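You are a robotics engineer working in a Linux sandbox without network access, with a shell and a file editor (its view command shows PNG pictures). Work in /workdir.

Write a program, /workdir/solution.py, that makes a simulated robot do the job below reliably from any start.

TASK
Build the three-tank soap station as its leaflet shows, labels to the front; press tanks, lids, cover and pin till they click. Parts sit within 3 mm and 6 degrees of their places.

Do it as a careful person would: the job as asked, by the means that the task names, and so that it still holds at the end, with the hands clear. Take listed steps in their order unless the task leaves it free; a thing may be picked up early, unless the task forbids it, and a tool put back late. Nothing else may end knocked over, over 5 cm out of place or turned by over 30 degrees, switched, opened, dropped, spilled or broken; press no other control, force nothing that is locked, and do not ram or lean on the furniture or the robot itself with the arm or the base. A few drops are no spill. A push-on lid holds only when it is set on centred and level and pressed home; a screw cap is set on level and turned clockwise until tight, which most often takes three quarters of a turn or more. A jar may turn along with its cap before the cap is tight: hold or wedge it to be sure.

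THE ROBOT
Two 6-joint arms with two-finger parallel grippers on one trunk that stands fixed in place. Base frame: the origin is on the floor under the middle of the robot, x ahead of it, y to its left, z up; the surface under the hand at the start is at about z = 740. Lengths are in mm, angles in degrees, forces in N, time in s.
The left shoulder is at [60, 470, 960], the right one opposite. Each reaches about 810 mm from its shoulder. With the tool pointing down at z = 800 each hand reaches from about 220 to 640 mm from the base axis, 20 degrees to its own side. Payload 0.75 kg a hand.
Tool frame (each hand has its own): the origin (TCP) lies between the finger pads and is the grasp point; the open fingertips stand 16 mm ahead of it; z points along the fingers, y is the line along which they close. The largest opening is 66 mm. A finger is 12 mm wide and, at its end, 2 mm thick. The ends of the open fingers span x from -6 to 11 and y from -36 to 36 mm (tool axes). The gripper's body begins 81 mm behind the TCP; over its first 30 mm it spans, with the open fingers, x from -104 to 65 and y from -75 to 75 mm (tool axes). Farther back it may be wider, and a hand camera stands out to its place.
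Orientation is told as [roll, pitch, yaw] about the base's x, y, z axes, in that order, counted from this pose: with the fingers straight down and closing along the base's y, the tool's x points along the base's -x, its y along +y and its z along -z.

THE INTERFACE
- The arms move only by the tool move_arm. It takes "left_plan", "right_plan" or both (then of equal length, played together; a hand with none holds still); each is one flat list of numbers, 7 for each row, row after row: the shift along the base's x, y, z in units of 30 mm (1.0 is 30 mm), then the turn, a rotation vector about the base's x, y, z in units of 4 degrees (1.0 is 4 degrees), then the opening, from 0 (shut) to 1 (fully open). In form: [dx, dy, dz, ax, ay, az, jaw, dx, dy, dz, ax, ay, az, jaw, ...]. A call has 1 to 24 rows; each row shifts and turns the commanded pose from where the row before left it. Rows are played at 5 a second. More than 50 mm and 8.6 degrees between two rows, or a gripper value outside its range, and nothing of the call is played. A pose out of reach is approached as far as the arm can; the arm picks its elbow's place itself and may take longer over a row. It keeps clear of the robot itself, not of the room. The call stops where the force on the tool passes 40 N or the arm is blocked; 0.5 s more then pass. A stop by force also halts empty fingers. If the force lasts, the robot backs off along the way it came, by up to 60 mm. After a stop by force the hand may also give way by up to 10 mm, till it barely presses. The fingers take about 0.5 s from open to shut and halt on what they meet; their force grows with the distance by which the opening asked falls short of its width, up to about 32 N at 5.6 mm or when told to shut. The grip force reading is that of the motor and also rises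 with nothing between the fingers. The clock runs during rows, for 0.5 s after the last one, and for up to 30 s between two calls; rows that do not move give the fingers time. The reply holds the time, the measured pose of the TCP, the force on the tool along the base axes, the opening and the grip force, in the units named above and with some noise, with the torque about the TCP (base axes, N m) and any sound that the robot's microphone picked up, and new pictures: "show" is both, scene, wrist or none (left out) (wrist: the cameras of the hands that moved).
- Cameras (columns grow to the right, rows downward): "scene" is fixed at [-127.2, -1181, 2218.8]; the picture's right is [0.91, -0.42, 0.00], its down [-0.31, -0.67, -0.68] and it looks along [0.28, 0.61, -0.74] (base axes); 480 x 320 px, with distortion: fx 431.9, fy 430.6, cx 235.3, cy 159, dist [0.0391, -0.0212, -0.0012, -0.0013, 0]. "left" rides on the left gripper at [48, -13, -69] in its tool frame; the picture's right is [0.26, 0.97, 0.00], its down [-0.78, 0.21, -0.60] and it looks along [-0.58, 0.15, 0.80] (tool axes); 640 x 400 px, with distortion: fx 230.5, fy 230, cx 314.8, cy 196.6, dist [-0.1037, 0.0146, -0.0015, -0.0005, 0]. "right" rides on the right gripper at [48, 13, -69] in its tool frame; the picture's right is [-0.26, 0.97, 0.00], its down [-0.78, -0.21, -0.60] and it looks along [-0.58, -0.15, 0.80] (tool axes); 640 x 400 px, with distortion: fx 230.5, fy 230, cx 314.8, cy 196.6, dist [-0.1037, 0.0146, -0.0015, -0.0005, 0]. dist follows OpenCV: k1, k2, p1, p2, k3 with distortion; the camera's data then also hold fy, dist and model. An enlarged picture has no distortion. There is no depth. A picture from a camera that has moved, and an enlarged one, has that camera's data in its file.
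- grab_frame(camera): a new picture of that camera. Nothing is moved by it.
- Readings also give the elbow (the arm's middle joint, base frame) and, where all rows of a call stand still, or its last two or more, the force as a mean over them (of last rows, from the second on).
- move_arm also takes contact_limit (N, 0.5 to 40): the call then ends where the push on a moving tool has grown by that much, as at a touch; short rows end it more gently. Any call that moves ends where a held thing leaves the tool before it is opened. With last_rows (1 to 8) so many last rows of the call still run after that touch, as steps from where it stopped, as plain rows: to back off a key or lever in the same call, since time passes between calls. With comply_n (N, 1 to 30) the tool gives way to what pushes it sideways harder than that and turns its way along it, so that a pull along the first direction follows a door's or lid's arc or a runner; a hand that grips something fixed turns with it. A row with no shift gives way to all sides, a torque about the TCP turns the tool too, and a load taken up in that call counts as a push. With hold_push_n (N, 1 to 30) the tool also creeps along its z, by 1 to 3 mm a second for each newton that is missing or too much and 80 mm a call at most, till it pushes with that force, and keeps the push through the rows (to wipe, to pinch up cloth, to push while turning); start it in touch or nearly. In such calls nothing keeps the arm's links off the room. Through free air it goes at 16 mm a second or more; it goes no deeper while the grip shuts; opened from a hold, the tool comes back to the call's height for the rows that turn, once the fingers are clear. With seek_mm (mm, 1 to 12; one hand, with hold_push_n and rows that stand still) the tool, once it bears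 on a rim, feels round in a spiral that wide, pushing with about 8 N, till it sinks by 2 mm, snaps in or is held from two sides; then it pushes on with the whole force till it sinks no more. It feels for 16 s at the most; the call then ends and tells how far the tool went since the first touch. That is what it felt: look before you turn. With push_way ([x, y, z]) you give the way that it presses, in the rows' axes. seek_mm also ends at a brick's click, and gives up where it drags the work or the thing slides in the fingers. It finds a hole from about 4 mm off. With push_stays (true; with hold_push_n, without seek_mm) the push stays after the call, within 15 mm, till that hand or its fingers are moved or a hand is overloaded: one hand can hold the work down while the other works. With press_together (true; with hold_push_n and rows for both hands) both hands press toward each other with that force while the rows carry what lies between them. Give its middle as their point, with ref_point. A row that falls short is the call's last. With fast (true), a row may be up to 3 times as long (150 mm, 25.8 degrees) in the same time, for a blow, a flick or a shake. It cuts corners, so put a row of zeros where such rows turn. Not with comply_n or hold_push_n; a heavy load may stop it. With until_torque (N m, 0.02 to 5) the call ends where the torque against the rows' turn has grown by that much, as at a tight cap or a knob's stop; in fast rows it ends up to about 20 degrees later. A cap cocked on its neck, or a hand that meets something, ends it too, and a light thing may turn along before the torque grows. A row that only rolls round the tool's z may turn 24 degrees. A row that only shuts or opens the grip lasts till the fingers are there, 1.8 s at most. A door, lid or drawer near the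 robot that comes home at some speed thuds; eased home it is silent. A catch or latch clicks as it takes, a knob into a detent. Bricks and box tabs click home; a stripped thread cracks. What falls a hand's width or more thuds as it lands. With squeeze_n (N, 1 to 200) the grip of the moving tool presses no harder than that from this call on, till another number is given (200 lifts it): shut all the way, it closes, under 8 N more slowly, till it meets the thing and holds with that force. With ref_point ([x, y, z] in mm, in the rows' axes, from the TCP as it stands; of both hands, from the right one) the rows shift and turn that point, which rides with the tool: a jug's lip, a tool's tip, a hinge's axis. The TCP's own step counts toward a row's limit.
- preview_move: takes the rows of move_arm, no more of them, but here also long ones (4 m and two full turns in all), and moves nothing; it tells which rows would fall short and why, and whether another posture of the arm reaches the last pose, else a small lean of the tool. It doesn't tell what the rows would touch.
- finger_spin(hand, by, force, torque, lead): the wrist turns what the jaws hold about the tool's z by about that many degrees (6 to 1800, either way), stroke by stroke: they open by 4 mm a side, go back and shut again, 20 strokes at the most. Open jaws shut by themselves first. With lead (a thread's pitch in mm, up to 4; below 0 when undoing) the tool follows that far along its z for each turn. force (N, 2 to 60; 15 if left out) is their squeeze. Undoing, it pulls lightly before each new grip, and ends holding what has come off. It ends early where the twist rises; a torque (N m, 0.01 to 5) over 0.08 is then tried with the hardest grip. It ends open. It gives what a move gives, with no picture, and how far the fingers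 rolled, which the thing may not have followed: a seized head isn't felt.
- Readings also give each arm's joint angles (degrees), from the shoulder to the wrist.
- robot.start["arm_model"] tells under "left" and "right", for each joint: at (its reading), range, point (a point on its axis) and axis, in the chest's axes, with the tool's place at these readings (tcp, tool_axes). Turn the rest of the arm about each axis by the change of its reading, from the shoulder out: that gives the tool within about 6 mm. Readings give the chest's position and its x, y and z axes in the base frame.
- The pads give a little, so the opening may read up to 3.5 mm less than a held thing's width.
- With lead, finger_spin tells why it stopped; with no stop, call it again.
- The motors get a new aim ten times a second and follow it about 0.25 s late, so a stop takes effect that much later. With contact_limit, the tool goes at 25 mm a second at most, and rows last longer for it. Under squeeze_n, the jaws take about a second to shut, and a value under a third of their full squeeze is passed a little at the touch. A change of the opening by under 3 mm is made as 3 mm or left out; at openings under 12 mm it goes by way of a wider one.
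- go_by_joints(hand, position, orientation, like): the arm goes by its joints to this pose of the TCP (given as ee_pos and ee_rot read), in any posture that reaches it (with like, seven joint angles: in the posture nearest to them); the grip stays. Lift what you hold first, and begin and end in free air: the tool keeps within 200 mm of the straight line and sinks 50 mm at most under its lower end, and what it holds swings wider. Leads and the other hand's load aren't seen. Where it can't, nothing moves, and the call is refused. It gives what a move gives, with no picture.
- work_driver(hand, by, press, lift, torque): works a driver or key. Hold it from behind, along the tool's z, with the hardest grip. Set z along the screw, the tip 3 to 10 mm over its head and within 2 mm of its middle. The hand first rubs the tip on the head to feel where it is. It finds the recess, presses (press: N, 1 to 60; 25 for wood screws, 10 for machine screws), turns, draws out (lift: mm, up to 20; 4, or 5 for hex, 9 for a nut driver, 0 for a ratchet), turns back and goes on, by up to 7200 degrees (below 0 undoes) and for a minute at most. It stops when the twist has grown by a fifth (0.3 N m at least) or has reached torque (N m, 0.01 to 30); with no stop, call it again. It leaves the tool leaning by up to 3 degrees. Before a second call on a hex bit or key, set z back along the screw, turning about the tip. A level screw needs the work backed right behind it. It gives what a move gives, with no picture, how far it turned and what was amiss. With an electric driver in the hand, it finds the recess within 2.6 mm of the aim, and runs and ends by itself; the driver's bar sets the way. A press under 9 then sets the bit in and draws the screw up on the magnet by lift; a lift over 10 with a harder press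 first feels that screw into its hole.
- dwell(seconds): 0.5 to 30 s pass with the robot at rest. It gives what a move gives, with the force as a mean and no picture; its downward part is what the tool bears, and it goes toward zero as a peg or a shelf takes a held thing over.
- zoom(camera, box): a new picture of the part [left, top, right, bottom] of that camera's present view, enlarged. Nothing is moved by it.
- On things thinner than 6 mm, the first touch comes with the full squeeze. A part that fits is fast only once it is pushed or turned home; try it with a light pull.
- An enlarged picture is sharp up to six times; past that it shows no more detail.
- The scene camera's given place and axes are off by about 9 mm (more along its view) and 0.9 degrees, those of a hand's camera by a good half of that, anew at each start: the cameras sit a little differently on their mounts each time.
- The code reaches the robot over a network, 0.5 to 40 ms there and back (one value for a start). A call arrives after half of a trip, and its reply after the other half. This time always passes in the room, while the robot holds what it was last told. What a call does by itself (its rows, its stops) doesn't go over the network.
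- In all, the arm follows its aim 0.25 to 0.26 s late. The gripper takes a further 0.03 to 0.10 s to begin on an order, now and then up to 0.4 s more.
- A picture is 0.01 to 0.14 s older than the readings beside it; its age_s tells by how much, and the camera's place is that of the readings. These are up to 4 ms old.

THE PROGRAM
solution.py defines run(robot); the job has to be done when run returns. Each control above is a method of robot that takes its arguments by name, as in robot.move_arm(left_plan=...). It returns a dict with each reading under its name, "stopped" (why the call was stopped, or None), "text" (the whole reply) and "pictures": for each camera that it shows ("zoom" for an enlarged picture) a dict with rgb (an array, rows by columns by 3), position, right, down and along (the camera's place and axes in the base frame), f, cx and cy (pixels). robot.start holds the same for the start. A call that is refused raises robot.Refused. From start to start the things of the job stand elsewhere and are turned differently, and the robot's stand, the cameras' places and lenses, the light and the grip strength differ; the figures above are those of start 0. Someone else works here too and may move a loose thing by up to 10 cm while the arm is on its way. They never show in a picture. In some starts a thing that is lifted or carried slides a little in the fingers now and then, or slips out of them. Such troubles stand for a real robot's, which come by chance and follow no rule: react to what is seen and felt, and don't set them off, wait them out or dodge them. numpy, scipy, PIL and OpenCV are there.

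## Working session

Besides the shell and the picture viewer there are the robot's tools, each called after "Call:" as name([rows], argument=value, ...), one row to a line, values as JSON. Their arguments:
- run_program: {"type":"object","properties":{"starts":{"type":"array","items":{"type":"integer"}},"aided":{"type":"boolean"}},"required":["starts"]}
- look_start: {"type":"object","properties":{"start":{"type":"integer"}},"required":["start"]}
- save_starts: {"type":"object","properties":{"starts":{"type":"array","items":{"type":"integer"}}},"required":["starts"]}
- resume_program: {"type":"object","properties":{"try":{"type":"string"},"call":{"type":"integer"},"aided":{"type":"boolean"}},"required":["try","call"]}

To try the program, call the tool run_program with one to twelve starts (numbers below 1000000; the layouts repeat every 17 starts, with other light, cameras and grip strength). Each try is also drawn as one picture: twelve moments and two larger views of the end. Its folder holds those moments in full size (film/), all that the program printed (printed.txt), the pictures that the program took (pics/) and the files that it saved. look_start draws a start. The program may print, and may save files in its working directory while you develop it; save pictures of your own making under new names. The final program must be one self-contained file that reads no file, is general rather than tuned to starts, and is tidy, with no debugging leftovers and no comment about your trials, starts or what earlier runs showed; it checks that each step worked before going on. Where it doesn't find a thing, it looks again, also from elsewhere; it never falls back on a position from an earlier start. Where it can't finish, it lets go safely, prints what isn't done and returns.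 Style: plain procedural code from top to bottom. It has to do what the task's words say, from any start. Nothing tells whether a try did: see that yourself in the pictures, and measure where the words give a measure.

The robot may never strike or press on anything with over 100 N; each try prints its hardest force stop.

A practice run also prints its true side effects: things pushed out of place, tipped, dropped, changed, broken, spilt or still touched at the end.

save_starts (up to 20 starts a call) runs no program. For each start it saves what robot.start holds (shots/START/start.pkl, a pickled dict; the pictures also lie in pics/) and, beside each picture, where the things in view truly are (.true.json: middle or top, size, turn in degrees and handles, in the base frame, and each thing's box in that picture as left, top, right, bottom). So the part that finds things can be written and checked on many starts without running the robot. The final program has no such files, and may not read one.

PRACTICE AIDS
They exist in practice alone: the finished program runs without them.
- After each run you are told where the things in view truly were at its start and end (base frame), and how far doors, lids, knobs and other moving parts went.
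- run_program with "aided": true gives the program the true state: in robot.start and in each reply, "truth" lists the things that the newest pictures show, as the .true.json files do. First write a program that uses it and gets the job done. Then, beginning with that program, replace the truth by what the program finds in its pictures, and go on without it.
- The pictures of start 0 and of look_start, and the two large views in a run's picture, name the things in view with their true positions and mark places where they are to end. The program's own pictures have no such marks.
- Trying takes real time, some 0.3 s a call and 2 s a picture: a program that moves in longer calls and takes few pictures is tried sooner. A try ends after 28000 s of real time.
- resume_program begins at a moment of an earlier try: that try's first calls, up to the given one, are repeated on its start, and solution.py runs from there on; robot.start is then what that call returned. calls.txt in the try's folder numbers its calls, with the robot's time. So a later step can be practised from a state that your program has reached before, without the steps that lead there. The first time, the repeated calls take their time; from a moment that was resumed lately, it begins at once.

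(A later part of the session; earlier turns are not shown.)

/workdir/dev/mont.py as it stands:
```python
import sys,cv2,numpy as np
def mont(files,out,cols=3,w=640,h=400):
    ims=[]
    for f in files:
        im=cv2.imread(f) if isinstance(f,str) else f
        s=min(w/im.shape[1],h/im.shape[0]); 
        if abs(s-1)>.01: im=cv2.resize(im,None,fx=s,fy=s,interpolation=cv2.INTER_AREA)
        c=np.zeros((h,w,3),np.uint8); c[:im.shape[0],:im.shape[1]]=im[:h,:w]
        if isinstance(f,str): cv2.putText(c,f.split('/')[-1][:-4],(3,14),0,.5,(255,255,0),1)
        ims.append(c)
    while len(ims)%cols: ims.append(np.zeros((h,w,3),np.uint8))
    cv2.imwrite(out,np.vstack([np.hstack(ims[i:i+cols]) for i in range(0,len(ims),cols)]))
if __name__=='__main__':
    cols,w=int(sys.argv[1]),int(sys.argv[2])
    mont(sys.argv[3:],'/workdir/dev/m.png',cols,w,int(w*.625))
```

```bash
cd /workdir && sed -n 1960,2533p solution.py
```

```text
    steps, tools = np.outer(np.arange(part.shape.radius + 36, 0, -1.5), -way), []
    for tool in fingertip_poses(np.r_[middle[:2], 0.7 * foot + 0.3 * middle[2] + 2]):
        free = clearance(apply(tool, hand_points(0, 0)[0][::2]) + steps[:, None], 0.0, [(part.shape, part.T)], 5.0)
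        if free[0] > 3 > free.min():
            tools.append(shifted(tool, steps[np.argmax(free < 3) - 1]))
    return np.array(tools).reshape(-1, 4, 4)


def plan_nudge(cell, part):
    """A free shift along the ground after which the part is easier to take, with a hand to push it so."""
    now, offers = easiest_grip(cell, part, part.T), []
    points, obstacles = apply(shifted(part.T, 2 * EZ), part.kind.points), obstacles_of(cell, part)
    for length, angle in itertools.product((7, 13, 24, 45), range(0, 360, 30)):
        shift = turn(EZ, angle) @ EX * length
        free = clearance(points + np.linspace(0 * shift, shift, 6)[:, None], 0.0, obstacles)
        x, y, _ = apply(inv(cell.marks["board"].T) @ shifted(part.T, shift), part.shape.centre)
        if x > TABLE_FRONT + 16 and abs(y) < 540 and free.min() > min(free[0], 1) - 0.5:
            offers.append((easiest_grip(cell, part, shifted(part.T, shift)) + 0.3 * length, shift))
    for cost, shift in sorted(offers, key=lambda offer: offer[0]):
        stroke = shift + 4 * unit(shift)
        way = np.array([40 * EZ, 0 * EZ, stroke])
        if cost < 0.7 * now and (choice := best_hand(cell, part, pushing_poses(part, unit(shift)), way)):
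            return *choice, stroke
    return None


# ----------------------------------------------------------------------------
# Taking, putting down and fitting parts
# ----------------------------------------------------------------------------

FIRM_DOUBT = (1.3, 0.5, 1.3, 0.8, 1.3, 0.8)        # of a part's pose between the pads, in the tool's axes
SLID_DOUBT = (6, 1.2, 6, 3, 14, 3)
HOLE_SEARCH = ((0, 0), (0, 0), (0.9, 0), (-0.9, 0), (0, 1.2), (0, -1.2),
               (1.8, 0.6), (-1.8, -0.6), (2.7, -0.6), (-2.7, 0.6))


def around(part, T, margin):
    return apply(T, part.shape.centre + (part.shape.corners - part.shape.centre) * (1 + margin / part.shape.radius))


def still_holds(arm):
    return arm.held is not None and arm.width > max(arm.grip_width - 6, 0.4)


def sight_load(cell, arm, views):
    """Measures how the part sits in the hand: about as it was gripped, unless it has plainly slid.
    Tells whether it was seen there."""
    part, tool = arm.held, tool_pose(arm, views[0].joints)
    if not still_holds(arm):
        raise Trouble(f"the {part.name} has slipped out of the fingers")
    T, others = tool @ arm.gripped, things_in_sight(cell)
    spread = np.kron(np.eye(2), tool[:3, :3])
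    spread[:3, 3:] = np.cross(tool[:3, :3].T, T[:3, 3] - apply(tool, PAD)).T * DEG
    refresh(views)
    doubts = [spread @ covariance(*doubt) @ spread.T for doubt in (FIRM_DOUBT, SLID_DOUBT)]
    firm, slid = (locate(part.shape, T, doubt, views, part.tint, others, 3) for doubt in doubts)
    change = step_between(T, slid.T)
    has_slid = slid.worth > max(firm.worth, 0) + 0.06 * slid.count + 2
    if same_pose(part.kind, firm.matched, slid.matched, 2, 4):
        has_slid |= change @ np.linalg.solve(doubts[0] + slid.cov, change) > 14
    elif has_slid:
        by_light = [fit_pose(part.shape, fit.matched, views, np.linalg.inv(doubts[0]), None, others, (4,))
                    for fit in (firm, slid)]
        firm_length, slid_length = (matched_length(part.shape, fit.matched, views, others) for fit in by_light)
        has_slid = slid_length > firm_length
    fit = slid if has_slid else firm
    if fit.worth < 0.06 * fit.count or fit.count < 30:
        return False
    arm.in_hand = inv(tool) @ fit.T
    if has_slid:
        arm.gripped = arm.in_hand
    return True


def take(cell, part, move):
    """Comes up to a part, looks at it once more, grips it and lifts it."""
    arm, known = move.arm, [other for other in cell.parts if other.T is not None]
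    part.T = part.T @ move.twist
    _, opening = crowding(cell, arm, part, part.T @ move.grip, move.width, way_from(cell, part))
    travel(cell, arm, joints_for(arm, part.T @ move.grip @ BACK_OFF), opening)
    wide = photograph(cell, arm)
    sight_marks(cell, arm, [wide])
    drop_the_vanished(cell, wide)
    if any(other.T is None for other in known):
        raise Trouble("something has been moved")
    fit = locate(part.shape, part.T, about_middle(part.kind, part.T, 2.5, 2.5, 2, 1, 1, 2.5),
                 close_up(cell, arm, around(part, part.T, 12)) or [wide], part.tint, things_in_sight(cell, part), 3)
    part.sure = False
    if fit.worth < (0.05 + 0.03 * max(gap(part.T, fit.T)[0] - 3, 0)) * fit.count + 1:
        lose(part)
        raise Trouble(f"the {part.name} does not lie as it did")
    part.T, tool, way = fit.T, fit.T @ move.grip, way_from(cell, part)
    arm.way_back = [tool @ BACK_OFF]
    move_tool(cell, arm, tool @ pose((0, 0, -16)))
    settle(cell, arm, tool @ pose((0, 0, -16)), 1.5)
    move_tool(cell, arm, tool, 5.0)
    settle(cell, arm, tool, 1.0, 3)
    set_jaw(cell, arm, 0.0)
    if not max(move.width - 4.5, 0.4) < arm.width < move.width + 2:
        raise Trouble(f"the fingers missed the {part.name}")
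    slip = step_between(inv(move.grip), inv(tool_pose(arm)) @ part.T)
    arm.held, arm.grip_width = part, move.width
    arm.in_hand = arm.gripped = stepped(inv(move.grip), slip * [1, 0, 1, 0, 0, 0])
    out, upright = unit(way[-2]), part.kind is PUMP and tilt_of(part.T) < 30
    if not slide(cell, arm, shifted(tool_pose(arm), (28 if upright else 7) * out), out):
        release(cell, arm)
        raise Trouble(f"the {part.name} sticks")
    arm.way_back = [shifted(tool, shift) for shift in way[-2::-1]]
    draw_back(cell, arm)
    if not sight_load(cell, arm, close_up(cell, arm, around(part, held_pose(arm), 10))):
        raise Trouble(f"the {part.name} is not seen in the hand")


def draw_back(cell, arm):
    """Takes the hand out to free air by the way that was noted as it went in."""
    while arm.way_back:
        move_tool(cell, arm, arm.way_back[0], 6.0)
        del arm.way_back[0]


def release(cell, arm):
    """Opens the fingers a little and draws the hand back."""
    arm.held.T, arm.held = held_pose(arm), None
    arm.way_back = [tool_pose(arm) @ pose((0, 0, -10)), tool_pose(arm) @ BACK_OFF]
    set_jaw(cell, arm, jaw_for(arm.grip_width - 3))
    draw_back(cell, arm)


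def suits(cell, arm, tool, way):
    """Whether the hand can bring its load along a way to a pose, now that it is known how it sits."""
    joints, jaws = joints_for(arm, passes(tool, way)), (arm.width, jaw_for(arm.grip_width - 3))
    free = min(arm_clearance(arm, joints, obstacles_of(cell), jaw).min() for jaw in jaws)
    return joint_room(joints).min() > -1 and np.ptp(joints, axis=0).max() < 60 and free > -1.5


def put_down(cell, arm, T):
    part, above = arm.held, shifted(T, way_to_rest(arm.held.kind)[0])
    travel(cell, arm, joints_for(arm, above @ inv(arm.in_hand)))
    views = [photograph(cell, arm)]
    sight_marks(cell, arm, views)
    seen = sight_load(cell, arm, views)
    tool, arm.way_back = T @ inv(arm.in_hand), [above @ inv(arm.in_hand)]
    if not suits(cell, arm, tool, way_to_rest(part.kind)):
        arm.way_back = []
        raise Trouble(f"the {part.name} has slid too far to be put down there")
    move_tool(cell, arm, shifted(tool, 6 * EZ))
    settle(cell, arm, shifted(tool, 6 * EZ), 1.5)
    push(cell, arm, shifted(tool, -1.5 * EZ), -EZ, 1.0)
    relax(cell, arm)
    release(cell, arm)
    part.T, part.sure, part.fumbles = T, seen and not part.ambiguous, []


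def set_aside(cell, arm):
    """Puts the held part on a free spot: flat if the present grip allows that, else aslant."""
    part, way = arm.held, way_to_rest(arm.held.kind)
    flat = np.reshape([T @ part.kind.turns for T, risk in relay_poses(cell, part, 3) if risk <= 100], (-1, 4, 4))
    along = (flat @ inv(arm.in_hand))[:, :3, 2]
    for slant in (0, 15, 30, 50, 90):
        angles = np.minimum(np.arccos(np.clip(-along[:, 2], -1, 1)) / DEG, slant)
        spots = pose(flat[:, :3, 3], turn(unit(np.cross(along, -EZ)), angles) @ flat[:, :3, :3])
        spots = shifted(spots, np.outer(BOARD_Z - apply(spots, part.shape.corners)[..., 2].min(1), EZ))
        tools = spots @ inv(arm.in_hand)
        costs = posture_cost(arm, tools, way) + 60 * (1 + tools[:, 2, 2])
        for i in np.argsort(costs)[:80]:
            if costs[i] < np.inf and crowding(cell, arm, part, tools[i], arm.grip_width, way)[0] < 30:
                put_down(cell, arm, spots[i])
                part.sure = False
                return
    raise Trouble(f"there is no place to put the {part.name}")


def outline_station(cell):
    """Adds the parts that are firmly in place to the edges by which the stand is sighted."""
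    firm = [moved_parts(part.kind.solids, part.seat[:3, 3]) for part in cell.parts
            if part.done and part.kind not in (PAN, PLATE)]
    cell.marks["stand"].outline = make_shape(sum(firm, stand_parts()), 3)


def sight_stand(cell, arm, views, least=0.28):
    return sight_mark(cell, "stand", views, blockers_for(cell, arm, cell.marks["stand"]), least)


def stand_in_view(cell, arm, view):
    stand = cell.marks["stand"]
    return len(visible_edges(stand.outline, stand.T, view, blockers_for(cell, arm, stand)).index) > 120


def aim_at_seat(cell, arm, seat, stand_known):
    """The tool's pose that seats the held part, from pictures of it and of the stand.
    A stand whose place is known may be hidden."""
    part, wide = arm.held, photograph(cell, arm)
    near = np.vstack([around(part, held_pose(arm), 15), around(part, cell.marks["stand"].T @ seat, 15)])
    views = [wide] + close_up(cell, arm, near)
    stand = sight_stand(cell, arm, views, 0.22 if stand_known else 0.28)
    if stand is None and (not stand_known or stand_in_view(cell, arm, wide)):
        raise Trouble("the stand is not seen where it was")
    if not sight_load(cell, arm, views) and not stand_known:
        raise Trouble(f"the {part.name} is not seen in the hand")
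    return (cell.marks["stand"].T if stand is None else stand) @ seat @ inv(arm.in_hand)


def push(cell, arm, tool, way, force):
    """Drives the tool toward a pose with that much force on top. Gives how far it stays short.
    A hard push ends with a row that takes the allowance for friction off again."""
    path = line_path(arm, tool, 4.0)
    drive(cell, arm, np.vstack([path, path[-1:]]) if force > 12 else path, torque_for(arm, way * force))
    miss = step_between(tool_pose(arm), tool)
    return miss[:3] @ way


def slide(cell, arm, tool, way):
    """Works the tool along a way to a pose, in short pushes that get harder where it sticks.
    Tells whether it got there."""
    forces = [1.0, 3.0, 6.0, 10.0]
    while (left := step_between(tool_pose(arm), tool)[:3] @ way) > 3 and forces:
        stride = min(left, 8)
        if push(cell, arm, shifted(tool, (stride - left) * way), way, forces[0]) > stride - 2.5:
            del forces[0]
    return left <= 3


def feel_in(cell, arm, tool, depth):
    """Lowers the part till it is nearly down in its hole, trying round the aim where it sits on the rim or jams."""
    back, across = cell.marks["stand"].T[:3, :2].T
    for x, y in HOLE_SEARCH:
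        aim = shifted(tool, x * back + y * across)
        above = shifted(aim, (depth + 3) * EZ)
        move_tool(cell, arm, above, 4.0)
        settle(cell, arm, above, 0.8, 3)
        entered = shifted(aim, max(depth - 8, 0) * EZ)
        if any(push(cell, arm, entered, -EZ, force) < 3 + (depth > 8) for force in (1.5, 4.0)):
            if slide(cell, arm, shifted(aim, 4 * EZ), -EZ):
                return aim
    raise Trouble(f"the {arm.held.name} does not find its hole")


def snapped(cell):
    return cell.heard.rfind("snap") > cell.heard.rfind("pop")


def press_home(cell, arm, tool, full):
    """Presses down harder and harder: in full, or till a snap is heard. Tells whether something bore the push."""
    short = 0
    try:
        for force in (5, 10, 15, 20, 24, 27, 30):
            short = push(cell, arm, shifted(tool, EZ * max(tool_pose(arm)[2, 3] - tool[2, 3] - 2, 0)), -EZ, force)
            if short < -4.5 or force_on(cell, arm) > 32 or (not full and force > 12 and snapped(cell)):
                break
    except Trouble as trouble:
        print(trouble)
    with contextlib.suppress(Trouble):
        drive(cell, arm, [arm.joints], torque_for(arm, -3 * EZ))
    return short >= -4.5


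def insert(cell, arm, seat, stand_known=False):
    """Carries the held part to the stand and works it into its seat (a pose in the stand's frame)."""
    part, kind = arm.held, arm.held.kind
    way = way_to_seat(kind) @ cell.marks["stand"].T[:3, :3].T
    tool = cell.marks["stand"].T @ seat @ inv(arm.in_hand)
    if not suits(cell, arm, tool, way):
        raise Trouble(f"this grip does not bring the {part.name} to its seat")
    travel(cell, arm, joints_for(arm, shifted(tool, way[0])))
    tool, before = aim_at_seat(cell, arm, seat, stand_known), arm.in_hand
    if not suits(cell, arm, tool, way):
        raise Trouble(f"the {part.name} has slid too far to be fitted")
    settle(cell, arm, shifted(tool, way[0]), 4.0, 2)
    arm.way_back = [shifted(tool, way[1]), shifted(tool, way[0])]
    move_tool(cell, arm, shifted(tool, way[1]))
    tool, cell.heard = aim_at_seat(cell, arm, seat, True), ""
    if not same_pose(kind, before, arm.in_hand, 5, 6):
        raise Trouble(f"the {part.name} has been knocked")
    if kind is PAN:
        back = cell.marks["stand"].T[:3, 0]
        for shift in (-28 * back + 3 * EZ, -12 * back + 1.5 * EZ):
            move_tool(cell, arm, shifted(tool, shift), 5.0)
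            settle(cell, arm, shifted(tool, shift), 0.8)
        for past in (0.5, 3.5):
            push(cell, arm, shifted(tool, past * back - 0.3 * EZ), back, 0.5)
    else:
        tool = feel_in(cell, arm, tool, kind.depth)
        if kind.press is None:
            slide(cell, arm, tool, -EZ)
        push(cell, arm, tool, -EZ, 2.0)
    if kind.press is None:
        relax(cell, arm)
    elif press_home(cell, arm, tool, False) and not snapped(cell):
        press_home(cell, arm, tool, False)
    part.fitted, part.clicked = True, snapped(cell)
    doubt_mark(cell, "stand", 2.0 if kind is PAN else 1.0, 0.4)
    release(cell, arm)


def bring_fingertips(cell, arm, tool, height):
    """Takes the shut fingers to that height over a tool pose, and learns there how the arm errs."""
    travel(cell, arm, joints_for(arm, shifted(tool, height * EZ)), jaw_for(20))
    sight_marks(cell, arm, [photograph(cell, arm)])
    set_jaw(cell, arm, 0.0)


def press_on(cell, part, point):
    """Presses a point of a fitted part home with the tips of the shut fingers."""
    choice = best_hand(cell, None, fingertip_poses(apply(part.T, point) + 7 * EZ), np.array([23 * EZ, 0 * EZ]))
    if choice is None:
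        raise Trouble(f"no hand can press on the {part.name}")
    arm, on_part = choice[0], inv(part.T) @ choice[1]
    bring_fingertips(cell, arm, choice[1], 21)
    above = part.T @ on_part
    arm.way_back = [shifted(above, 5 * EZ), shifted(above, 23 * EZ)]
    move_tool(cell, arm, above)
    settle(cell, arm, above, 1.2)
    cell.heard = ""
    push(cell, arm, shifted(above, -7 * EZ), -EZ, 1.0)
    press_home(cell, arm, shifted(above, -11 * EZ), part.kind is not PIN)
    part.clicked = snapped(cell) or (part.clicked and "pop" not in cell.heard)
    doubt_mark(cell, "stand", 0.7, 0.3)
    draw_back(cell, arm)


def nudge(cell, part, arm, tool, stroke):
    """Pushes a part along with the shut fingers."""
    on_part = inv(part.T) @ tool
    bring_fingertips(cell, arm, tool, 40)
    tool = part.T @ on_part
    arm.way_back = [shifted(tool, 40 * EZ)]
    move_tool(cell, arm, shifted(tool, 12 * EZ))
    settle(cell, arm, shifted(tool, 12 * EZ), 1.5)
    move_tool(cell, arm, tool, 5.0)
    settle(cell, arm, tool, 1.5, 2)
    if not part.fitted:
        part.T, part.fumbles = shifted(part.T, stroke), []
        lose(part)
    arm.way_back = [shifted(tool, stroke - 6 * unit(stroke) + rise * EZ) for rise in (2, 45)]
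    move_tool(cell, arm, shifted(tool, stroke), 3.0)
    draw_back(cell, arm)


def make_room(cell, part):
    """Helps where no grip will do: puts aside what is in the way, or pushes the part to where it can be taken."""
    part.sure, clearing = False, plan_clearing(cell, part)
    if clearing is None and (nudging := plan_nudge(cell, part)):
        nudge(cell, part, *nudging)
    elif clearing := clearing or (part.blocked and plan_thinning(cell, part)):
        other, move = clearing
        if other.sure:
            take(cell, other, move)
            put_down(cell, move.arm, move.end)
        else:
            inspect(cell, other)
            make_room(cell, part)
    else:
        part.blocked += 1
        raise Trouble(f"no grip takes the {part.name} to its seat")


def seen_in_stand(cell, part, toward):
    """The pose of a fitted part in the stand's frame, seen from one side; none where it is not seen."""
    stand, target = cell.marks["stand"], apply(seat_of(cell, part), part.shape.centre)
    for arm in sorted(cell.arms, key=lambda arm: -np.abs(arm.joints - arm.parked).max()):
        side = stand.T[:3, :3] @ np.multiply(toward, (1, arm.side, 1))
        if look_from(cell, arm, target, side, 170 + 0.5 * part.shape.radius, [stand, *cell.parts]):
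            break
    else:
        return None
    views = [photograph(cell, arm)] + close_up(cell, arm, around(part, seat_of(cell, part), 38))
    seen = sight_stand(cell, arm, views)
    if seen is None:
        find_stand(cell)
        return None
    left = inv(stand.T) @ part.T
    fits = [locate(part.shape, T, about_middle(part.kind, T, 1.5, 1.5, 2.5, 2, 2, 2), views, part.tint,
                   things_in_sight(cell, part)) for T in (seen @ left, seen @ nearest_seat(part, left))]
    fit = max(fits, key=lambda fit: fit.worth)
    miss = apply(seen @ part.seat, part.shape.centre) - apply(fit.T, part.shape.centre)
    sight, blur = unit(target - views[0].T[:3, 3]), 70 / part.shape.radius
    T = shifted(fit.T, sight * np.clip(sight @ miss, min(-blur, miss[2] / sight[2]), blur))
    return inv(seen) @ T if fit.worth > 0.06 * fit.count + 2 else None


def nearest_seat(part, T):
    seats = part.seat @ part.kind.turns
    return seats[gap(seats, T)[1].argmin()]


def seat_miss(cell, part):
    """How far the part's middle is from its place (in the stand's axes) and how far it is turned."""
    miss = np.full(3, np.inf), np.inf
    for toward in ((-1, 0.3, 0.75), (-1, -0.2, 0.45), (-0.7, 0.6, 0.9)):
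        if (T := seen_in_stand(cell, part, toward)) is not None:
            seat, part.T = nearest_seat(part, T), cell.marks["stand"].T @ T
            miss = apply(T, part.shape.centre) - apply(seat, part.shape.centre), gap(seat, T)[1]
            if sits_home(*miss):
                part.T = cell.marks["stand"].T @ seat
                break
    return miss


def sits_home(shift, angle):
    return np.linalg.norm(shift) < 2.4 and angle < 5.5


def secure(cell, part):
    """Checks a part in its seat, presses it again if need be, and gives it up for taking anew if that fails."""
    kind = part.kind
    if part.clicked and kind in (LID, COVER):
        press_on(cell, part, kind.press[0])
    for again in range(4):
        shift, angle = seat_miss(cell, part)
        if sits_home(shift, angle) and (part.clicked or not kind.press):
            break
        entered = np.linalg.norm(shift[:2]) < 4 and shift[2] < kind.depth - 1 and angle < 8
        if again == 3 or not kind.press or not entered:
            break
        press_on(cell, part, kind.press[(again + 1) % len(kind.press)])
    if not (part.clicked and shift[2] < 3) and not (sits_home(shift, angle) and kind is not TANK):
        part.fitted = part.sure = part.clicked = part.done = False
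        raise Trouble(f"the {part.name} does not sit in its place")
    part.done = True
    outline_station(cell)


def fit_part(cell, part):
    """Takes a part from where it lies to its seat."""
    while not part.fitted:
        if not part.sure:
            inspect(cell, part)
        moves = plan_moves(cell, part)
        if moves is None:
            part.failures += 1
            others_first = any(other.kind is part.kind and not other.done for other in cell.parts if other is not part)
            if part.failures > 1 or part.kind is TANK or not others_first:
                make_room(cell, part)
            return
        move = moves[0]
        if part.fumbles and is_tight(cell, part, move) and (nudging := plan_nudge(cell, part)):
            nudge(cell, part, *nudging)
            return
        seat = inv(cell.marks["stand"].T) @ move.end
        attempt = int(move.arm is cell.arms[1]), move.grip, 25 + 25 * part.failures
        part.fumbles.append(attempt)
        take(cell, part, move)
        if not move.final:
            put_down(cell, move.arm, move.end)
            continue
        part.fumbles, part.misfits = [], part.misfits + [attempt]
        try:
            insert(cell, move.arm, seat)
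        except Trouble as trouble:
            if not still_holds(move.arm):
                raise
            print(trouble)
            draw_back(cell, move.arm)
            find_stand(cell)
            insert(cell, move.arm, seat, True)
    secure(cell, part)


def recover(cell):
    """Brings the hands out to free air, empty."""
    for arm in cell.arms:
        if arm.held is not None and not still_holds(arm):
            part, part.T, arm.held = arm.held, held_pose(arm), None
            if np.linalg.norm((part.T - seat_of(cell, part))[:2, 3]) < 12:
                part.fitted = True
            else:
                lose(part)
        if arm.held is None and arm.way_back and arm.opening == 0 and arm.width > 1:
            set_jaw(cell, arm, jaw_for(arm.width))
        draw_back(cell, arm)
        if arm.held is not None:
            set_aside(cell, arm)


def next_part(cell, parts):
    """The part that has given the least trouble. Tanks go in farthest first, while there is room to lean the hand."""
    def rank(part):
        seat = seat_of(cell, part)[:3, 3]
        remote = np.linalg.norm(seat - nearer_arm(cell, seat).shoulder)
        return part.blocked + part.failures // (5 if part.kind is TANK else 1), part.T is None, -remote

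    return min(parts, key=rank)


def do_step(cell, parts):
    """Fits the parts of one step of the leaflet, in whatever order works."""
    troubled = False
    while todo := [part for part in parts if not part.done]:
        part = next_part(cell, todo)
        if part.failures > 11:
            raise Trouble(f"the {part.name} could not be fitted")
        try:
            if troubled:
                recover(cell)
            troubled = False
            if part.T is None or any(other.T is None and other.last is not None for other in cell.parts):
                find_missing(cell)
            if part.T is None:
                part.failures, part.misses = part.failures + 3, []
                raise Trouble(f"the {part.name} is not found")
            fit_part(cell, part)
        except setbacks(cell) as trouble:
            print(trouble)
            part.failures, troubled = part.failures + 1, True


# ----------------------------------------------------------------------------
# The job
# ----------------------------------------------------------------------------

def restore_clicks(cell, parts):
    """Presses these parts once more as long as something that had clicked is heard to have come loose."""
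    for part in parts:
        if cell.clicks < sum(other.clicked for other in cell.parts):
            press_on(cell, part, part.kind.press[0])


def shut_pan(cell, pan):
    """Pushes the pan against its stop."""
    back = cell.marks["stand"].T[:3, 0]
    way = np.array([40 * EZ, 0 * EZ, 12.5 * back])
    if choice := best_hand(cell, pan, shifted(pushing_poses(pan, back), -5 * back), way):
        nudge(cell, pan, *choice, way[-1])
        doubt_mark(cell, "stand", 2.0, 0.6)


def touch_up(cell, work, *arguments):
    """Does a piece of work that the job can go on without."""
    try:
        work(cell, *arguments)
    except setbacks(cell) as trouble:
        print(trouble)
        recover(cell)


def parts_of(cell, *kinds):
    return [part for part in cell.parts if any(part.kind is kind for kind in kinds)]


def build_station(cell):
    """Goes through the leaflet. The parts that only lie or hang in the stand are checked again at the end."""
    for kind in (PAN, PUMP, PLATE, TANK, LID, COVER, PIN):
        do_step(cell, parts_of(cell, kind))
        if kind is LID or kind is PIN:
            touch_up(cell, restore_clicks, parts_of(cell, LID) if kind is LID else parts_of(cell, COVER, PIN))
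    touch_up(cell, shut_pan, *parts_of(cell, PAN))
    for part in parts_of(cell, PAN, PLATE):
        part.done = False
        do_step(cell, [part])


def leave(cell):
    """Puts down whatever is held and parks both arms."""
    for _ in range(4):
        try:
            recover(cell)
            for arm in cell.arms:
                travel(cell, arm, arm.parked, FULL_WIDTH)
            return
        except setbacks(cell) as trouble:
            print(trouble)


def run(robot):
    cell = wake(robot)
    try:
        find_kit(cell)
        find_missing(cell)
        build_station(cell)
    except setbacks(cell) as trouble:
        print(trouble)
    leave(cell)
    left_over = [part.name for part in cell.parts if not part.done]
    print("Not fitted: " + ", ".join(left_over) if left_over else "The soap station is built.")
```

```bash
cd /workdir && cat dev/lib.py | head -60; ls runs/039_start63/pics | grep png | tail -70 | tr '\n' ' '; grep -l "lock pin" runs/03[3-8]*/log.txt | head -3; cat dev/truths.py | head -30
```

```text
import glob,pickle,sys,os,json,time
for _f in sorted(glob.glob('/workdir/src/*.py')): exec(compile(open(_f).read(),_f,'exec'),globals())
sys.path.insert(0,'/workdir/dev')
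from mont import mont
np.set_printoptions(precision=2,suppress=True,linewidth=170)
def load(f): return pickle.load(open(f,'rb'))
def draw(view,items,scale=1,others=(),gamma=1):
    im=cv2.resize(view.rgb[:,:,::-1],None,fx=scale,fy=scale,interpolation=cv2.INTER_CUBIC).copy()
    if gamma!=1: im=(255*(im/255.)**gamma).astype(np.uint8)
    for shape,T in items:
        e=visible_edges(shape,T,view,others)
        for p,o in zip(e.pixels,e.outer):
            cv2.circle(im,tuple(np.round(((p+.5)*scale-.5)*16).astype(int)),16,(255,0,255) if o else (255,255,0),-1,cv2.LINE_AA,4)
    return im
def fit_model(fn,P,free,obs,spacing=2,reaches=(12,8,5,4,3),colour=None,prior=None,verbose=True):
    """obs: list of dict(T=pose, views=[...], others=[], prior=6x6, colour); refines P[free] and the poses."""
    P=dict(P); P0=dict(P)
    for o in obs: o.setdefault('T0',o['T'])
    for reach in reaches:
        shape=make_shape(fn(Record(**P)),spacing)
        D=[]
        for k in free:
            Q=dict(P); Q[k]+=.01
            c=(np.vstack([p.points for p in fn(Record(**Q))])-shape.corners)/.01
            s=shape.source; D.append(c[s[:,0].astype(int)]*(1-s[:,2:])+c[s[:,1].astype(int)]*s[:,2:])
        D=np.array(D).reshape(len(free),len(shape.points),3); dp=np.zeros(len(free)); n=len(free)
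        sets=[]
        for i,o in enumerate(obs):
            for v in o['views']:
                off=getattr(v,'off',np.eye(4))
                e=visible_edges(shape,o['T']@off,v,o.get('others',()))
                if len(e.index)>3:
                    e.offsets,e.merits=edge_candidates(e,reach+1,o.get('colour',colour)); sets.append((i,e,off))
        for sigma in np.array([.6,.45,.3,.25,.25])*reach:
            N=n+6*len(obs); H=np.zeros((N,N)); g=np.zeros(N); tot=np.zeros((len(obs),2))
            for i,e,off in sets:
                T=obs[i]['T']; w=apply(T@off,e.points+np.einsum('k,kni->ni',dp,D[:,e.index]))
                miss,wt=match_edges(e,w,sigma); Jp=pixel_slopes(e,w,T[:3,3])
                J=np.c_[np.einsum('kni,ni->nk',D[:,e.index],Jp[:,:3]@(T@off)[:3,:3]),Jp]; ix=np.r_[np.arange(n),n+6*i+np.arange(6)]
                H[np.ix_(ix,ix)]+=J.T@(J*wt[:,None]); g[ix]+=J.T@(wt*miss); tot[i]+=wt.sum(),len(wt)
            for i,o in enumerate(obs):
                pr=o.get('prior',information(10,10,10,5,5,5)); ix=n+6*i+np.arange(6)
                H[np.ix_(ix,ix)]+=pr; g[ix]+=pr@step_between(o['T'],o['T0'])
            H[np.arange(n),np.arange(n)]+=.5; g[:n]+=.5*(np.array([P0[k]-P[k] for k in free])-dp)
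            x=np.linalg.solve(H,g); dp+=x[:n]
            for i,o in enumerate(obs): o['T']=stepped(o['T'],x[n+6*i:][:6])
        for k,d in zip(free,dp): P[k]+=d
    sd=np.sqrt(np.diag(np.linalg.inv(H)))
    if verbose: print(', '.join('%s=%.2f%s'%(k,P[k],'?' if s>.3 else '') for k,s in zip(free,sd))); print('scores',tot[:,0]/np.maximum(tot[:,1],1))
    return P,make_shape(fn(Record(**P)),spacing)
def note(*a): print(*a)
def note_truth(*a): pass
def unpack(run):
    arms,marks,S,truths,data=load(run+'/data.pkl'); A={a.hand:a for a in arms}; out=[]
    for name,t,vs in data:
        out.append((name,t,[Record(rgb=cv2.imdecode(v.jpg,1),K=v.K,size=v.size,arm=A[v.hand],joints=v.joints,cast=getattr(A[v.hand],'cast',{'left':(.05,-.1),'right':(.01,-.13)}[v.hand]),T=camera_pose(A[v.hand],v.joints),cache={}) for v in vs]))
    return marks,S,truths,out
def truths_of(s):
    th={}
    for c in ['scene','left','right']:
650_right.png 662_right.png 663_zoom.png 672_zoom.png 677_right.png 678_zoom.png 681_right.png 682_zoom.png 701_right.png 702_zoom.png 705_zoom.png 708_zoom.png 712_right.png 713_zoom.png 719_zoom.png 722_right.png 723_zoom.png 725_right.png 726_zoom.png 746_right.png 747_zoom.png 750_zoom.png 753_zoom.png 757_right.png 758_zoom.png 767_zoom.png 770_right.png 771_zoom.png 773_right.png 774_zoom.png 794_right.png 795_zoom.png 798_zoom.png 802_zoom.png 806_right.png 807_zoom.png 813_zoom.png 817_right.png 818_zoom.png 820_right.png 821_zoom.png 841_right.png 856_right.png 857_zoom.png 861_zoom.png 864_zoom.png 868_right.png 869_zoom.png 880_zoom.png 885_right.png 886_zoom.png 888_right.png 889_zoom.png 905_right.png 921_right.png 922_zoom.png 926_zoom.png 931_zoom.png 936_right.png 937_zoom.png 945_zoom.png 949_right.png 950_zoom.png 952_right.png 953_zoom.png 972_right.png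 989_right.png 990_zoom.png 993_zoom.png 998_zoom.png runs/033_start31/log.txt
runs/033_start33/log.txt
runs/033_start34/log.txt
import json,glob
for s in range(17):
    th={}
    for c in ['scene','left','right']:
        for t in json.load(open(f'shots/{s}/pics/000_{c}.true.json'))['things']:
            th[(t['name'],tuple(t['centre']))]=t
    print('--- start',s, len(th))
    for k in sorted(th):
        t=th[k]; print('  %-18s %-24s yaw %5.0f tilt %3d %s'%(t['name'],t['centre'],t['yaw'],t['tilt'],t['foot_top_z']), {a:b for a,b in t.items() if a not in('name','centre','yaw','tilt','foot_top_z','box','size')} or '')
```

```bash
cd /workdir && cat dev/dbg.py; cat dev/t_work.py; tail -60 runs/038_start58/log.txt | cut -c1-220
```

```text
LOG=open('log.txt','w'); CALLS=[0]
def note(*a): print(CALLS[0],*[np.round(x,2) if isinstance(x,(float,list)) and not (isinstance(x,list) and (not x or isinstance(x[0],(str,tuple)))) else x for x in a],file=LOG,flush=True)
def pack(views): return [Record(jpg=cv2.imencode('.png',v.rgb)[1],K=v.K,hand=v.arm.hand,joints=v.joints,size=v.size,width=v.arm.width) for v in views]
class Counted:
    def __init__(s,r): s.r=r; s.start=r.start; s.Refused=r.Refused
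    def __getattr__(s,n):
        def f(**k):
            CALLS[0]+=1; r=getattr(s.r,n)(**k)
            if n in('zoom','grab_frame'): TRUTH[0]=r.get('truth')
            return r
        return f
def checkpoint(cell,tag):
    st=dict(calls=CALLS[0],clicks=cell.clicks,arms=[{k:v for k,v in vars(a).items() if k!='held'} for a in cell.arms],marks={k:m.T for k,m in cell.marks.items()},cov=cell.cov,parts=[{k:v for k,v in vars(p).items() if k not in('kind','shape')} for p in cell.parts])
    pickle.dump(st,open('ck_%04d.pkl'%CALLS[0],'wb')); note('CHECKPOINT',tag)
def restore(robot,path):
    st=pickle.load(open(path,'rb')); CALLS[0]=st['calls']
    cell=Record(robot=robot,arms=[Record(**{'held':None,'way_back':[],**a}) for a in st['arms']],marks={k:Record(shape=STAND if k=='stand' else BOARD,outline=STAND if k=='stand' else BOARD,T=T) for k,T in st['marks'].items()},cov=st['cov'],parts=make_parts(),heard='',clicks=st.get('clicks',sum(p['clicked'] for p in st['parts'])))
    for p,d in zip(cell.parts,st['parts']): vars(p).update(d)
    for p in cell.parts:
        if p.fitted and 'done' not in st['parts'][0]: p.done=True; p.T=cell.marks['stand'].T@nearest_seat(p,inv(cell.marks['stand'].T)@p.T)
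    for p,q in zip(cell.parts,make_parts()): p.seat=q.seat
    outline_station(cell)
    return cell
TRUTH=[None]
def note_truth(cell,part,T):
    th=TRUTH[0]
    if not th: return
    c=apply(T,part.shape.centre); name='pump unit' if part.kind is PUMP else part.name
    m=[t for t in th if t['name']==name]
    if not m: return
    t=min(m,key=lambda t:np.linalg.norm(c-t['centre']))
    s=[t for t in th if t['name']=='tank stand']
    if s: TRUTH.append(np.array(s[0]['centre'])-[0,0,100])
    off=cell.marks['stand'].T[:3,3]-TRUTH[-1] if len(TRUTH)>1 else 0
    yaw=np.arctan2(T[1,1],T[0,1])/DEG-180
    note('  truth',part.name,c-t['centre']-off,'tilt',round(tilt_of(T),1),t['tilt'],'yaw',round((yaw-t['yaw']+90)%180-90,1),'off',off)
import traceback,time
_run,_wake=run,wake
def run(robot):
    global wake,find_kit
    robot=Counted(robot); box=[]
    if RESUME:
        wake=lambda r:box.append(restore(r,RESUME)) or box[0]; find_kit=lambda cell:None
    else: wake=lambda r:box.append(_wake(r)) or box[0]
    try: _run(robot)
    except Exception as e:
        print('END',e); note(traceback.format_exc())
    checkpoint(box[0],'end'); print('calls',CALLS[0],'cpu',round(time.process_time()),'t',box[0].reply['time_s'])
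1015    lag right 43.4 67.4 26.75 82.69 -68.58 69.13 -42.96 0.04 -3.33 0.01 -0.18 -0.13 0.56 0.0 -1.0 -1.0 1.0 -1.0 -0.0
1016    drive 4 [0.3 0.2 1.3] [-0.1 -0.1 -3.2] [  5 -33 -27  98 -25   0] [ -2  -5 -14   1   3  -7] [ 24 117  53  23  16  11]
1016    lag right 9.8 67.92 23.36 79.81 -58.78 66.7 -43.01 0.04 -3.27 0.19 -0.16 -0.23 0.51 0.0 -1.0 -1.0 1.0 -1.0 -0.0
1019 stand right 0.47 1857 [ 0.2  0.7  0.6  0.  -0.1 -0.3] [1.2 1.2 0.5 0.1 0.1 0.4]
1019 seat lock pin 0.33 248 36 [ 0.2  0.4 -0.5  0.3 -0.1  0.3] [-0.4 -0.1  0.3]
1019   truth lock pin [-0.2  0.2 -0.5] tilt 0.3 0 yaw -0.0 off [-6.9 -3.1  0. ]
1021    drive 8 [ 0.9 -1.1 -0.2] [-4.3 -6.8 -0.5] [ -61  174  -61  238  -37 -236] [-22  -1  -4  30   5   7] [ 24 117  52  23  16  11]
1021    lag right 24.1 61.54 40.45 73.39 -34.47 62.98 -66.6 -0.0 -1.09 0.2 -0.33 -0.26 0.26 -1.0 1.0 -1.0 1.0 -1.0 -1.0
1022    drive 4 [0.4 0.4 1.2] [-2.8 -5.5  1.1] [-13  42 -14  55  -9 -58] [  4   0 -19 -14  17  -6] [ 23 117  52  22  17  11]
1022    lag right 5.86 60.31 44.67 71.76 -29.13 62.21 -72.46 -0.06 -1.1 0.38 -0.09 -0.42 0.33 -1.0 1.0 -1.0 1.0 -1.0 -1.0
1023 stand right 0.47 159 [-0.7 -0.6 -0.8 -0.1  0.   0.1] [0.5 0.6 0.5 0.1 0.1 0.1]
1023 board right 0.71 49 [ 0.1  0.8 -0.   0.1  0.   0.1] [0.5 0.6 0.5 0.1 0.1 0.1]
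1025    drive 4 [ 0.4 -0.   0.3] [1.4 1.7 3.3] [  0  27  10  -9 -30  21] [ -3  -3   1  -4  -4 -56] [ 23 117  51  23  17  11]
1025    lag right 3.06 60.27 47.47 72.58 -30.02 59.12 -70.96 0.21 -1.06 1.33 -0.55 -0.3 1.09 0.0 1.0 1.0 -1.0 -1.0 1.0
1026    drive 3 [-0.6 -3.  -2. ] [-3.9 -6.3  1.7] [  0  14   0  -4 -11  14] [ -2  22   3  -6  59 -13] [ 23 117  51  21  17  26]
1026    lag right 1.57 60.28 49.04 72.61 -30.45 58.64 -69.69 0.21 -1.29 0.79 -0.5 -0.91 1.09 0.0 1.0 -0.0 -1.0 -1.0 1.0
1027    drive 1 [ 0.1 -0.2 -1.3] [-0.1 -0.4 -3.8] [ 0 -2  0  1 -6  1] [ -5  25 -26  18  21   3] [ 23 117  51  21  18  28]
1027    lag right 0.38 60.25 49.07 72.31 -30.22 58.26 -69.53 0.23 -3.77 1.09 -0.29 -0.83 1.01 0.0 -1.0 -0.0 1.0 -1.0 1.0
1028    drive 5 [-1.7  3.2  1.3] [-4.8 -7.4  1.8] [-11   9 -20   1   2 -18] [ 27   3 -38  24  14  27] [ 23 123  51  17  19  28]
1028    lag right 2.42 59.38 49.98 69.9 -29.9 58.61 -71.03 -0.32 -1.3 0.7 -0.46 -0.49 0.2 -1.0 1.0 -1.0 1.0 1.0 -1.0
1028 nudged [-1.7  3.2  1.3  0.4 -0.  -0.1] [-4.8 -7.4  1.8]
1029    drive 1 [1.5 0.7 0.1] [ 4.3  6.1 -3.7] [ 3 -8 15 -3 -2  4] [-14   9 -23   9 -19 -23] [ 24 123  46  15  15  33]
1029    lag right 1.28 59.53 49.27 71.18 -30.1 58.25 -70.82 0.37 -3.82 1.74 -0.75 -0.56 1.17 1.0 -1.0 1.0 -1.0 -1.0 1.0
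1030    drive 8 [0.7 1.  0.3] [-1.9 -0.5 -2.7] [  1 -45  -3  13  44 -28] [ -6  -4  -1   8 -35 -20] [ 28 125  50  16  12  35]
1030    lag right 4.57 59.6 44.7 70.85 -28.68 62.31 -73.82 0.13 -3.74 0.65 -0.47 -0.07 0.57 0.0 -1.0 -1.0 1.0 1.0 -1.0
1030 CHECKPOINT drip pan
1031    drive 12 [-0.4 -0.1  0.5] [ 3.1  6.  -2. ] [  71 -115  190 -200  -82  867] [ -1 -28  41 -16 -45  -2] [ 28 124  50  16  17  33]
1031    lag right 86.66 66.71 32.91 90.25 -48.82 53.64 12.84 0.35 -3.25 1.25 -0.64 -0.03 1.17 1.0 -1.0 1.0 -1.0 -1.0 1.0
1032    drive 4 [ 0.6 -0.6  0.4] [ 2.1  4.8 -1.4] [ 12 -17  28 -32  -9 148] [-10 -11  11  -6 -10  -7] [ 28 123  48  15  14  33]
1032    lag right 14.72 67.83 31.12 93.19 -52.13 52.59 27.56 0.45 -3.13 1.17 -0.6 0.05 1.24 1.0 -1.0 1.0 -1.0 -1.0 1.0
1035 stand right 0.51 1655 [ 0.6  0.7 -0.1  0.1  0.   0.1] [2.1 2.1 0.6 0.1 0.1 0.6]
1035 seat drip pan 0.38 1228 173 [ 0.6 -0.3 -0.4 -0.6 -0.  -0.9] [-0.6 -0.1  0.4]
1035   truth drip pan [-0.6 -1.1  0. ] tilt 0.6 0 yaw -1.0 off [-6.5 -2.8  0. ]
1035 CHECKPOINT orange push plate
1036    drive 3 [ 0.1 -1.5 -0.6] [-1.1 -1.1 -2.8] [-14  -7 -48  33  24 -68] [ -3  -7  31 -22   0  47] [ 28 123  47  14  14  33]
1036    lag right 6.37 66.59 30.29 88.75 -49.39 55.04 21.94 -0.11 -3.16 -0.06 -0.11 0.26 0.08 -1.0 -1.0 -1.0 1.0 1.0 -1.0
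1038 stand right 0.52 1863 [ 0.  -0.1  0.1 -0.  -0.   0. ] [0.5 0.5 0.5 0.1 0.1 0.1]
1038 seat orange push plate 0.42 396 85 [ 1.7 -0.1 -0.7  0.  -3.9  0.1] [-0.6 -0.1  0.5]
1038   truth orange push plate [-0.4 -0.2 -0.3] tilt 3.9 4 yaw -0.0 off [-6.5 -2.8  0. ]
1038 CHECKPOINT green push plate
1039    drive 4 [-1.8  0.7 -1. ] [-3.2 -7.  -0.3] [  17   69 -127   28   48  -41] [ 24  10   6 -13   6  16] [ 27 123  55  20  14  45]
1039    lag right 12.6 68.59 37.26 76.18 -46.74 59.92 18.0 0.2 -1.01 -0.07 -0.04 0.17 0.01 1.0 1.0 -1.0 1.0 1.0 -1.0
1040    drive 3 [0.5 0.7 0.1] [-2.6 -7.1  0.3] [  6  33 -63  15  23 -22] [  4  25 -41 -13  27  -8] [ 24 120  56  21  13  47]
1040    lag right 6.66 69.22 40.77 69.52 -45.35 62.48 15.73 0.22 -1.32 0.35 0.05 -0.09 0.14 1.0 1.0 -1.0 1.0 1.0 -1.0
1042 stand right 0.47 1694 [-0.4  0.4 -0.1 -0.   0.  -0. ] [0.5 0.5 0.5 0.1 0.1 0.1]
1042 seat green push plate 0.37 396 68 [ 1.7 -0.2 -0.5 -0.1 -4.   0.1] [-0.5 -0.1  0.4]
1042   truth green push plate [-0.2 -0.2 -0.2] tilt 4.0 4 yaw 0.0 off [-6.6 -2.6  0. ]
1042 CHECKPOINT blue push plate
1043    drive 5 [ 2.2 -1.5 -1.4] [ 3.6  6.  -2.4] [ -48 -157  279  -67 -110   83] [-29  21  -5 -11  -3  21] [ 24 118  54  22  12  47]
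1043    lag right 27.89 64.15 25.29 97.39 -52.2 51.47 24.3 0.05 -3.39 1.33 -0.3 -0.15 0.83 -1.0 -1.0 1.0 -1.0 -1.0 1.0
1044    drive 3 [-0.6 -0.9 -0.1] [ 3.4  5.8 -1.7] [ -7 -36  60 -13 -23  16] [ -6 -31  51 -13 -49  28] [ 19 121  54  20  11  43]
1044    lag right 6.52 63.35 21.41 103.91 -53.66 48.66 26.15 0.07 -2.94 0.82 -0.17 0.34 0.58 -1.0 -1.0 1.0 -1.0 -1.0 1.0
1046 stand right 0.47 1890 [-0.1 -0.2 -0.1 -0.   0.   0. ] [0.5 0.5 0.5 0.1 0.1 0.1]
1046 seat blue push plate 0.42 396 85 [ 2.  -0.3 -0.8 -0.3 -4.  -0.3] [-0.8 -0.2  0.6]
1046   truth blue push plate [-0.4 -0.3 -0.2] tilt 4.0 4 yaw -0.4 off [-6.6 -2.6  0. ]
1047    drive 3 [ 2.5  1.6 -6.4] [-2.5 -0.1 -2.8] [ 1  9 -3  1 -5  5] [ 29 113  16 -10  -6  39] [ 28 118  42  21  18  26]
1047    lag left 2.07 12.29 -23.87 105.16 -0.1 84.94 0.39 0.21 -0.36 -0.31 0.07 -0.07 -0.21 1.0 1.0 -0.0 0.0 -1.0 1.0
1049    drive 22 [-1.   5.6 -1.8] [ 3.  -0.4  0.6] [-753 -463    9  537  364 -261] [127 -69  93 -23 -60  56] [ 19 120  51  19   9  41]
1049    lag right 74.06 -10.73 -25.69 105.93 -0.23 84.4 0.56 -1.22 -1.36 -0.46 0.6 0.74 -0.71 -1.0 -1.0 0.0 1.0 1.0 -1.0
1049 CHECKPOINT end
```

```bash
cd /workdir && for f in runs/03[0-8]*/log.txt; do echo "$(dirname $f | cut -c6-) $(grep -E 'seat lock pin' $f | tail -1 | cut -c1-110) $(grep -E 'truth lock pin' $f | tail -1 | cut -c20-80)"; done; sed -n 60,140p dev/lib.py | grep -n "def show" -A14
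```

```text
033_start31 1052 seat lock pin 0.34 250 38 [-0.   0.1  0.6 -0.5  0.4  0.1] [ 0.3 -0.1 -0.2] in [-0.7  0.2  0.1] tilt 0.6 3 yaw 0.7 off [-2.1  0.9  0. ]
033_start33 1009 seat lock pin 0.37 248 47 [ 0.4  0.4 -0.6  0.3 -0.1  0.2] [-0.6 -0.1  0.4] in [-0.2  0.1 -0.6] tilt 0.3 0 yaw -0.4 off [ 0.  -3.6  0. ]
033_start34 998 seat lock pin 0.36 248 43 [1.2 0.2 0.  1.1 0.3 0.3] [-0.7 -0.2  0.6] n [-0.5 -0.2 -0.7] tilt 1.1 4 yaw 2.2 off [-0.1  6.6  0. ]
033_start35 1000 seat lock pin 0.36 248 43 [-0.   0.1  0.1  0.3  0.7 -0. ] [-0.1 -0.   0. ] in [ 0.1  0.  -0.2] tilt 0.8 3 yaw 0.1 off [-6.9  0.3  0. ]
033_start36 1099 seat lock pin 0.4 248 53 [-0.3 -0.3 -0.6  0.1  0.3  1.4] [-0.1 -0.   0.1] in [-0.3 -0.4 -0.9] tilt 0.3 1 yaw -2.5 off [-8.4  2.4  0. ]
033_start37 1421 seat lock pin 0.34 230 36 [ 0.5 -0.5 -0.8 -0.6 -1.2 -0. ] [-0.5  0.2  0.4] in [-0.4 -0.1 -0.8] tilt 1.3 1 yaw 0.7 off [-7.4 -1.7  0. ]
034_start38 1075 seat lock pin 0.39 248 50 [ 0.3 -0.1 -0.5  0.  -0.4  2.1] [-0.3 -0.1  0.2] in [-0.2 -0.2 -0.6] tilt 0.4 1 yaw -3.4 off [-0.1 -2.3  0. ]
034_start39 1037 seat lock pin 0.38 248 48 [ 0.5  0.  -0.7  0.8 -0.6  0.1] [-0.5 -0.1  0.4] in [-0.2 -0.3 -0.7] tilt 1.0 0 yaw 1.4 off [10.7  5.8  0. ]
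034_start40 1059 seat lock pin 0.38 248 49 [-0.2  0.1 -0.3  0.1 -0.1  0. ] [ 0.  0. -0.] in [-0.3  0.1 -0.7] tilt 0.1 0 yaw -0.4 off [-0.1 -3.5  0. ]
034_start41 1052 seat lock pin 0.37 248 46 [-0.1  0.1 -0.3  0.2 -0.5  0.9] [-0. -0.  0.] in [-0.3 -0.  -0.7] tilt 0.5 0 yaw -0.5 off [-7.1 -2.2  0. ]
034_start42 972 seat lock pin 0.3 248 27 [ 0.9  0.4  0.5  0.6 -0.  -0. ] [-0.3 -0.1  0.3] n [-0.5  0.1 -0.6] tilt 0.6 4 yaw -1.6 off [ 1.7 -6.1  0. ]
034_start43 1088 seat lock pin 0.35 248 42 [ 0.7  0.2 -1.   0.5 -0.5  1. ] [-0.8 -0.2  0.6] in [-0.3 -0.1 -0.8] tilt 0.7 1 yaw 1.3 off [-4.4  5.   0. ]
034_start44 976 seat lock pin 0.38 248 48 [ 0.1  0.3 -0.5  0.2 -0.7  0.3] [-0.2 -0.1  0.2] n [-0.3  0.2 -0.7] tilt 0.7 0 yaw 0.6 off [-4.1  0.7  0. ]
034_start45 1210 seat lock pin 0.39 248 51 [-0.   0.   0.5  0.6  0.3  0.5] [ 0.2  0.1 -0.2] in [-0.7 -0.1 -0. ] tilt 0.7 3 yaw -0.5 off [-0.4  2.1  0. ]
037_start47 980 seat lock pin 0.38 248 48 [ 0.8 -0.6 -0.7 -0.3 -0.6  0.5] [-0.8  0.3  0.6] n [-0.2 -1.2 -0.4] tilt 0.7 2 yaw 1.3 off [-6.   9.5  0. ]
037_start50 1014 seat lock pin 0.39 230 47 [ 0.6  0.3 -1.   0.4  0.   0.1] [-0.8 -0.2  0.7] in [-0.2 -0.  -0.7] tilt 0.4 0 yaw -0.1 off [-0.5 -3.7  0. ]
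038_start53 922 seat lock pin 0.39 248 52 [ 0.2 -0.1 -0.8  0.  -0.7  0.7] [-0.3 -0.1  0.3] n [-0.4 -0.1 -0.9] tilt 0.7 1 yaw -0.9 off [-6.1  4.9  0. ]
038_start54 1336 seat lock pin 0.37 248 45 [ 1.   0.4 -0.3  0.5  1.2 -0. ] [-1.  -0.2  0.8] in [-0.6 -0.1  0.1] tilt 1.3 3 yaw -0.5 off [-5.2 -1.3  0. ]
038_start55 1085 seat lock pin 0.42 248 58 [ 0.1 -0.1  0.   0.  -0.1  0.9] [-0. -0.  0.] in [ 0.  -0.1 -0.3] tilt 0.1 2 yaw -1.5 off [ 0.4 -1.7  0. ]
038_start56 1003 seat lock pin 0.41 248 55 [ 0.2  0.2 -0.4  0.3 -0.6  0.2] [-0.2 -0.   0.1] in [-0.2  0.1 -0.6] tilt 0.7 0 yaw 0.8 off [9.6 6.  0. ]
038_start57 1123 seat lock pin 0.36 248 43 [0.2 0.2 0.5 0.9 0.5 0.5] [ 0.  0. -0.] in [ 0.4 -0.2  0.1] tilt 1.0 3 yaw -0.1 off [-0.8 -3.2  0. ]
038_start58 1019 seat lock pin 0.33 248 36 [ 0.2  0.4 -0.5  0.3 -0.1  0.3] [-0.4 -0.1  0.3] in [-0.2  0.2 -0.5] tilt 0.3 0 yaw -0.0 off [-6.9 -3.1  0. ]
49:def show(run,calls,cols=3,w=640,h=400,gamma=.7):
50-    ims=[]
51-    for c in calls:
52-        im=(255*(cv2.imread(pic_of(run,c))/255.)**gamma).astype(np.uint8); cv2.putText(im,str(c),(5,25),0,.8,(0,0,255),2); ims.append(im)
53-    mont(ims,'/workdir/dev/m.png',cols,w,h)
```

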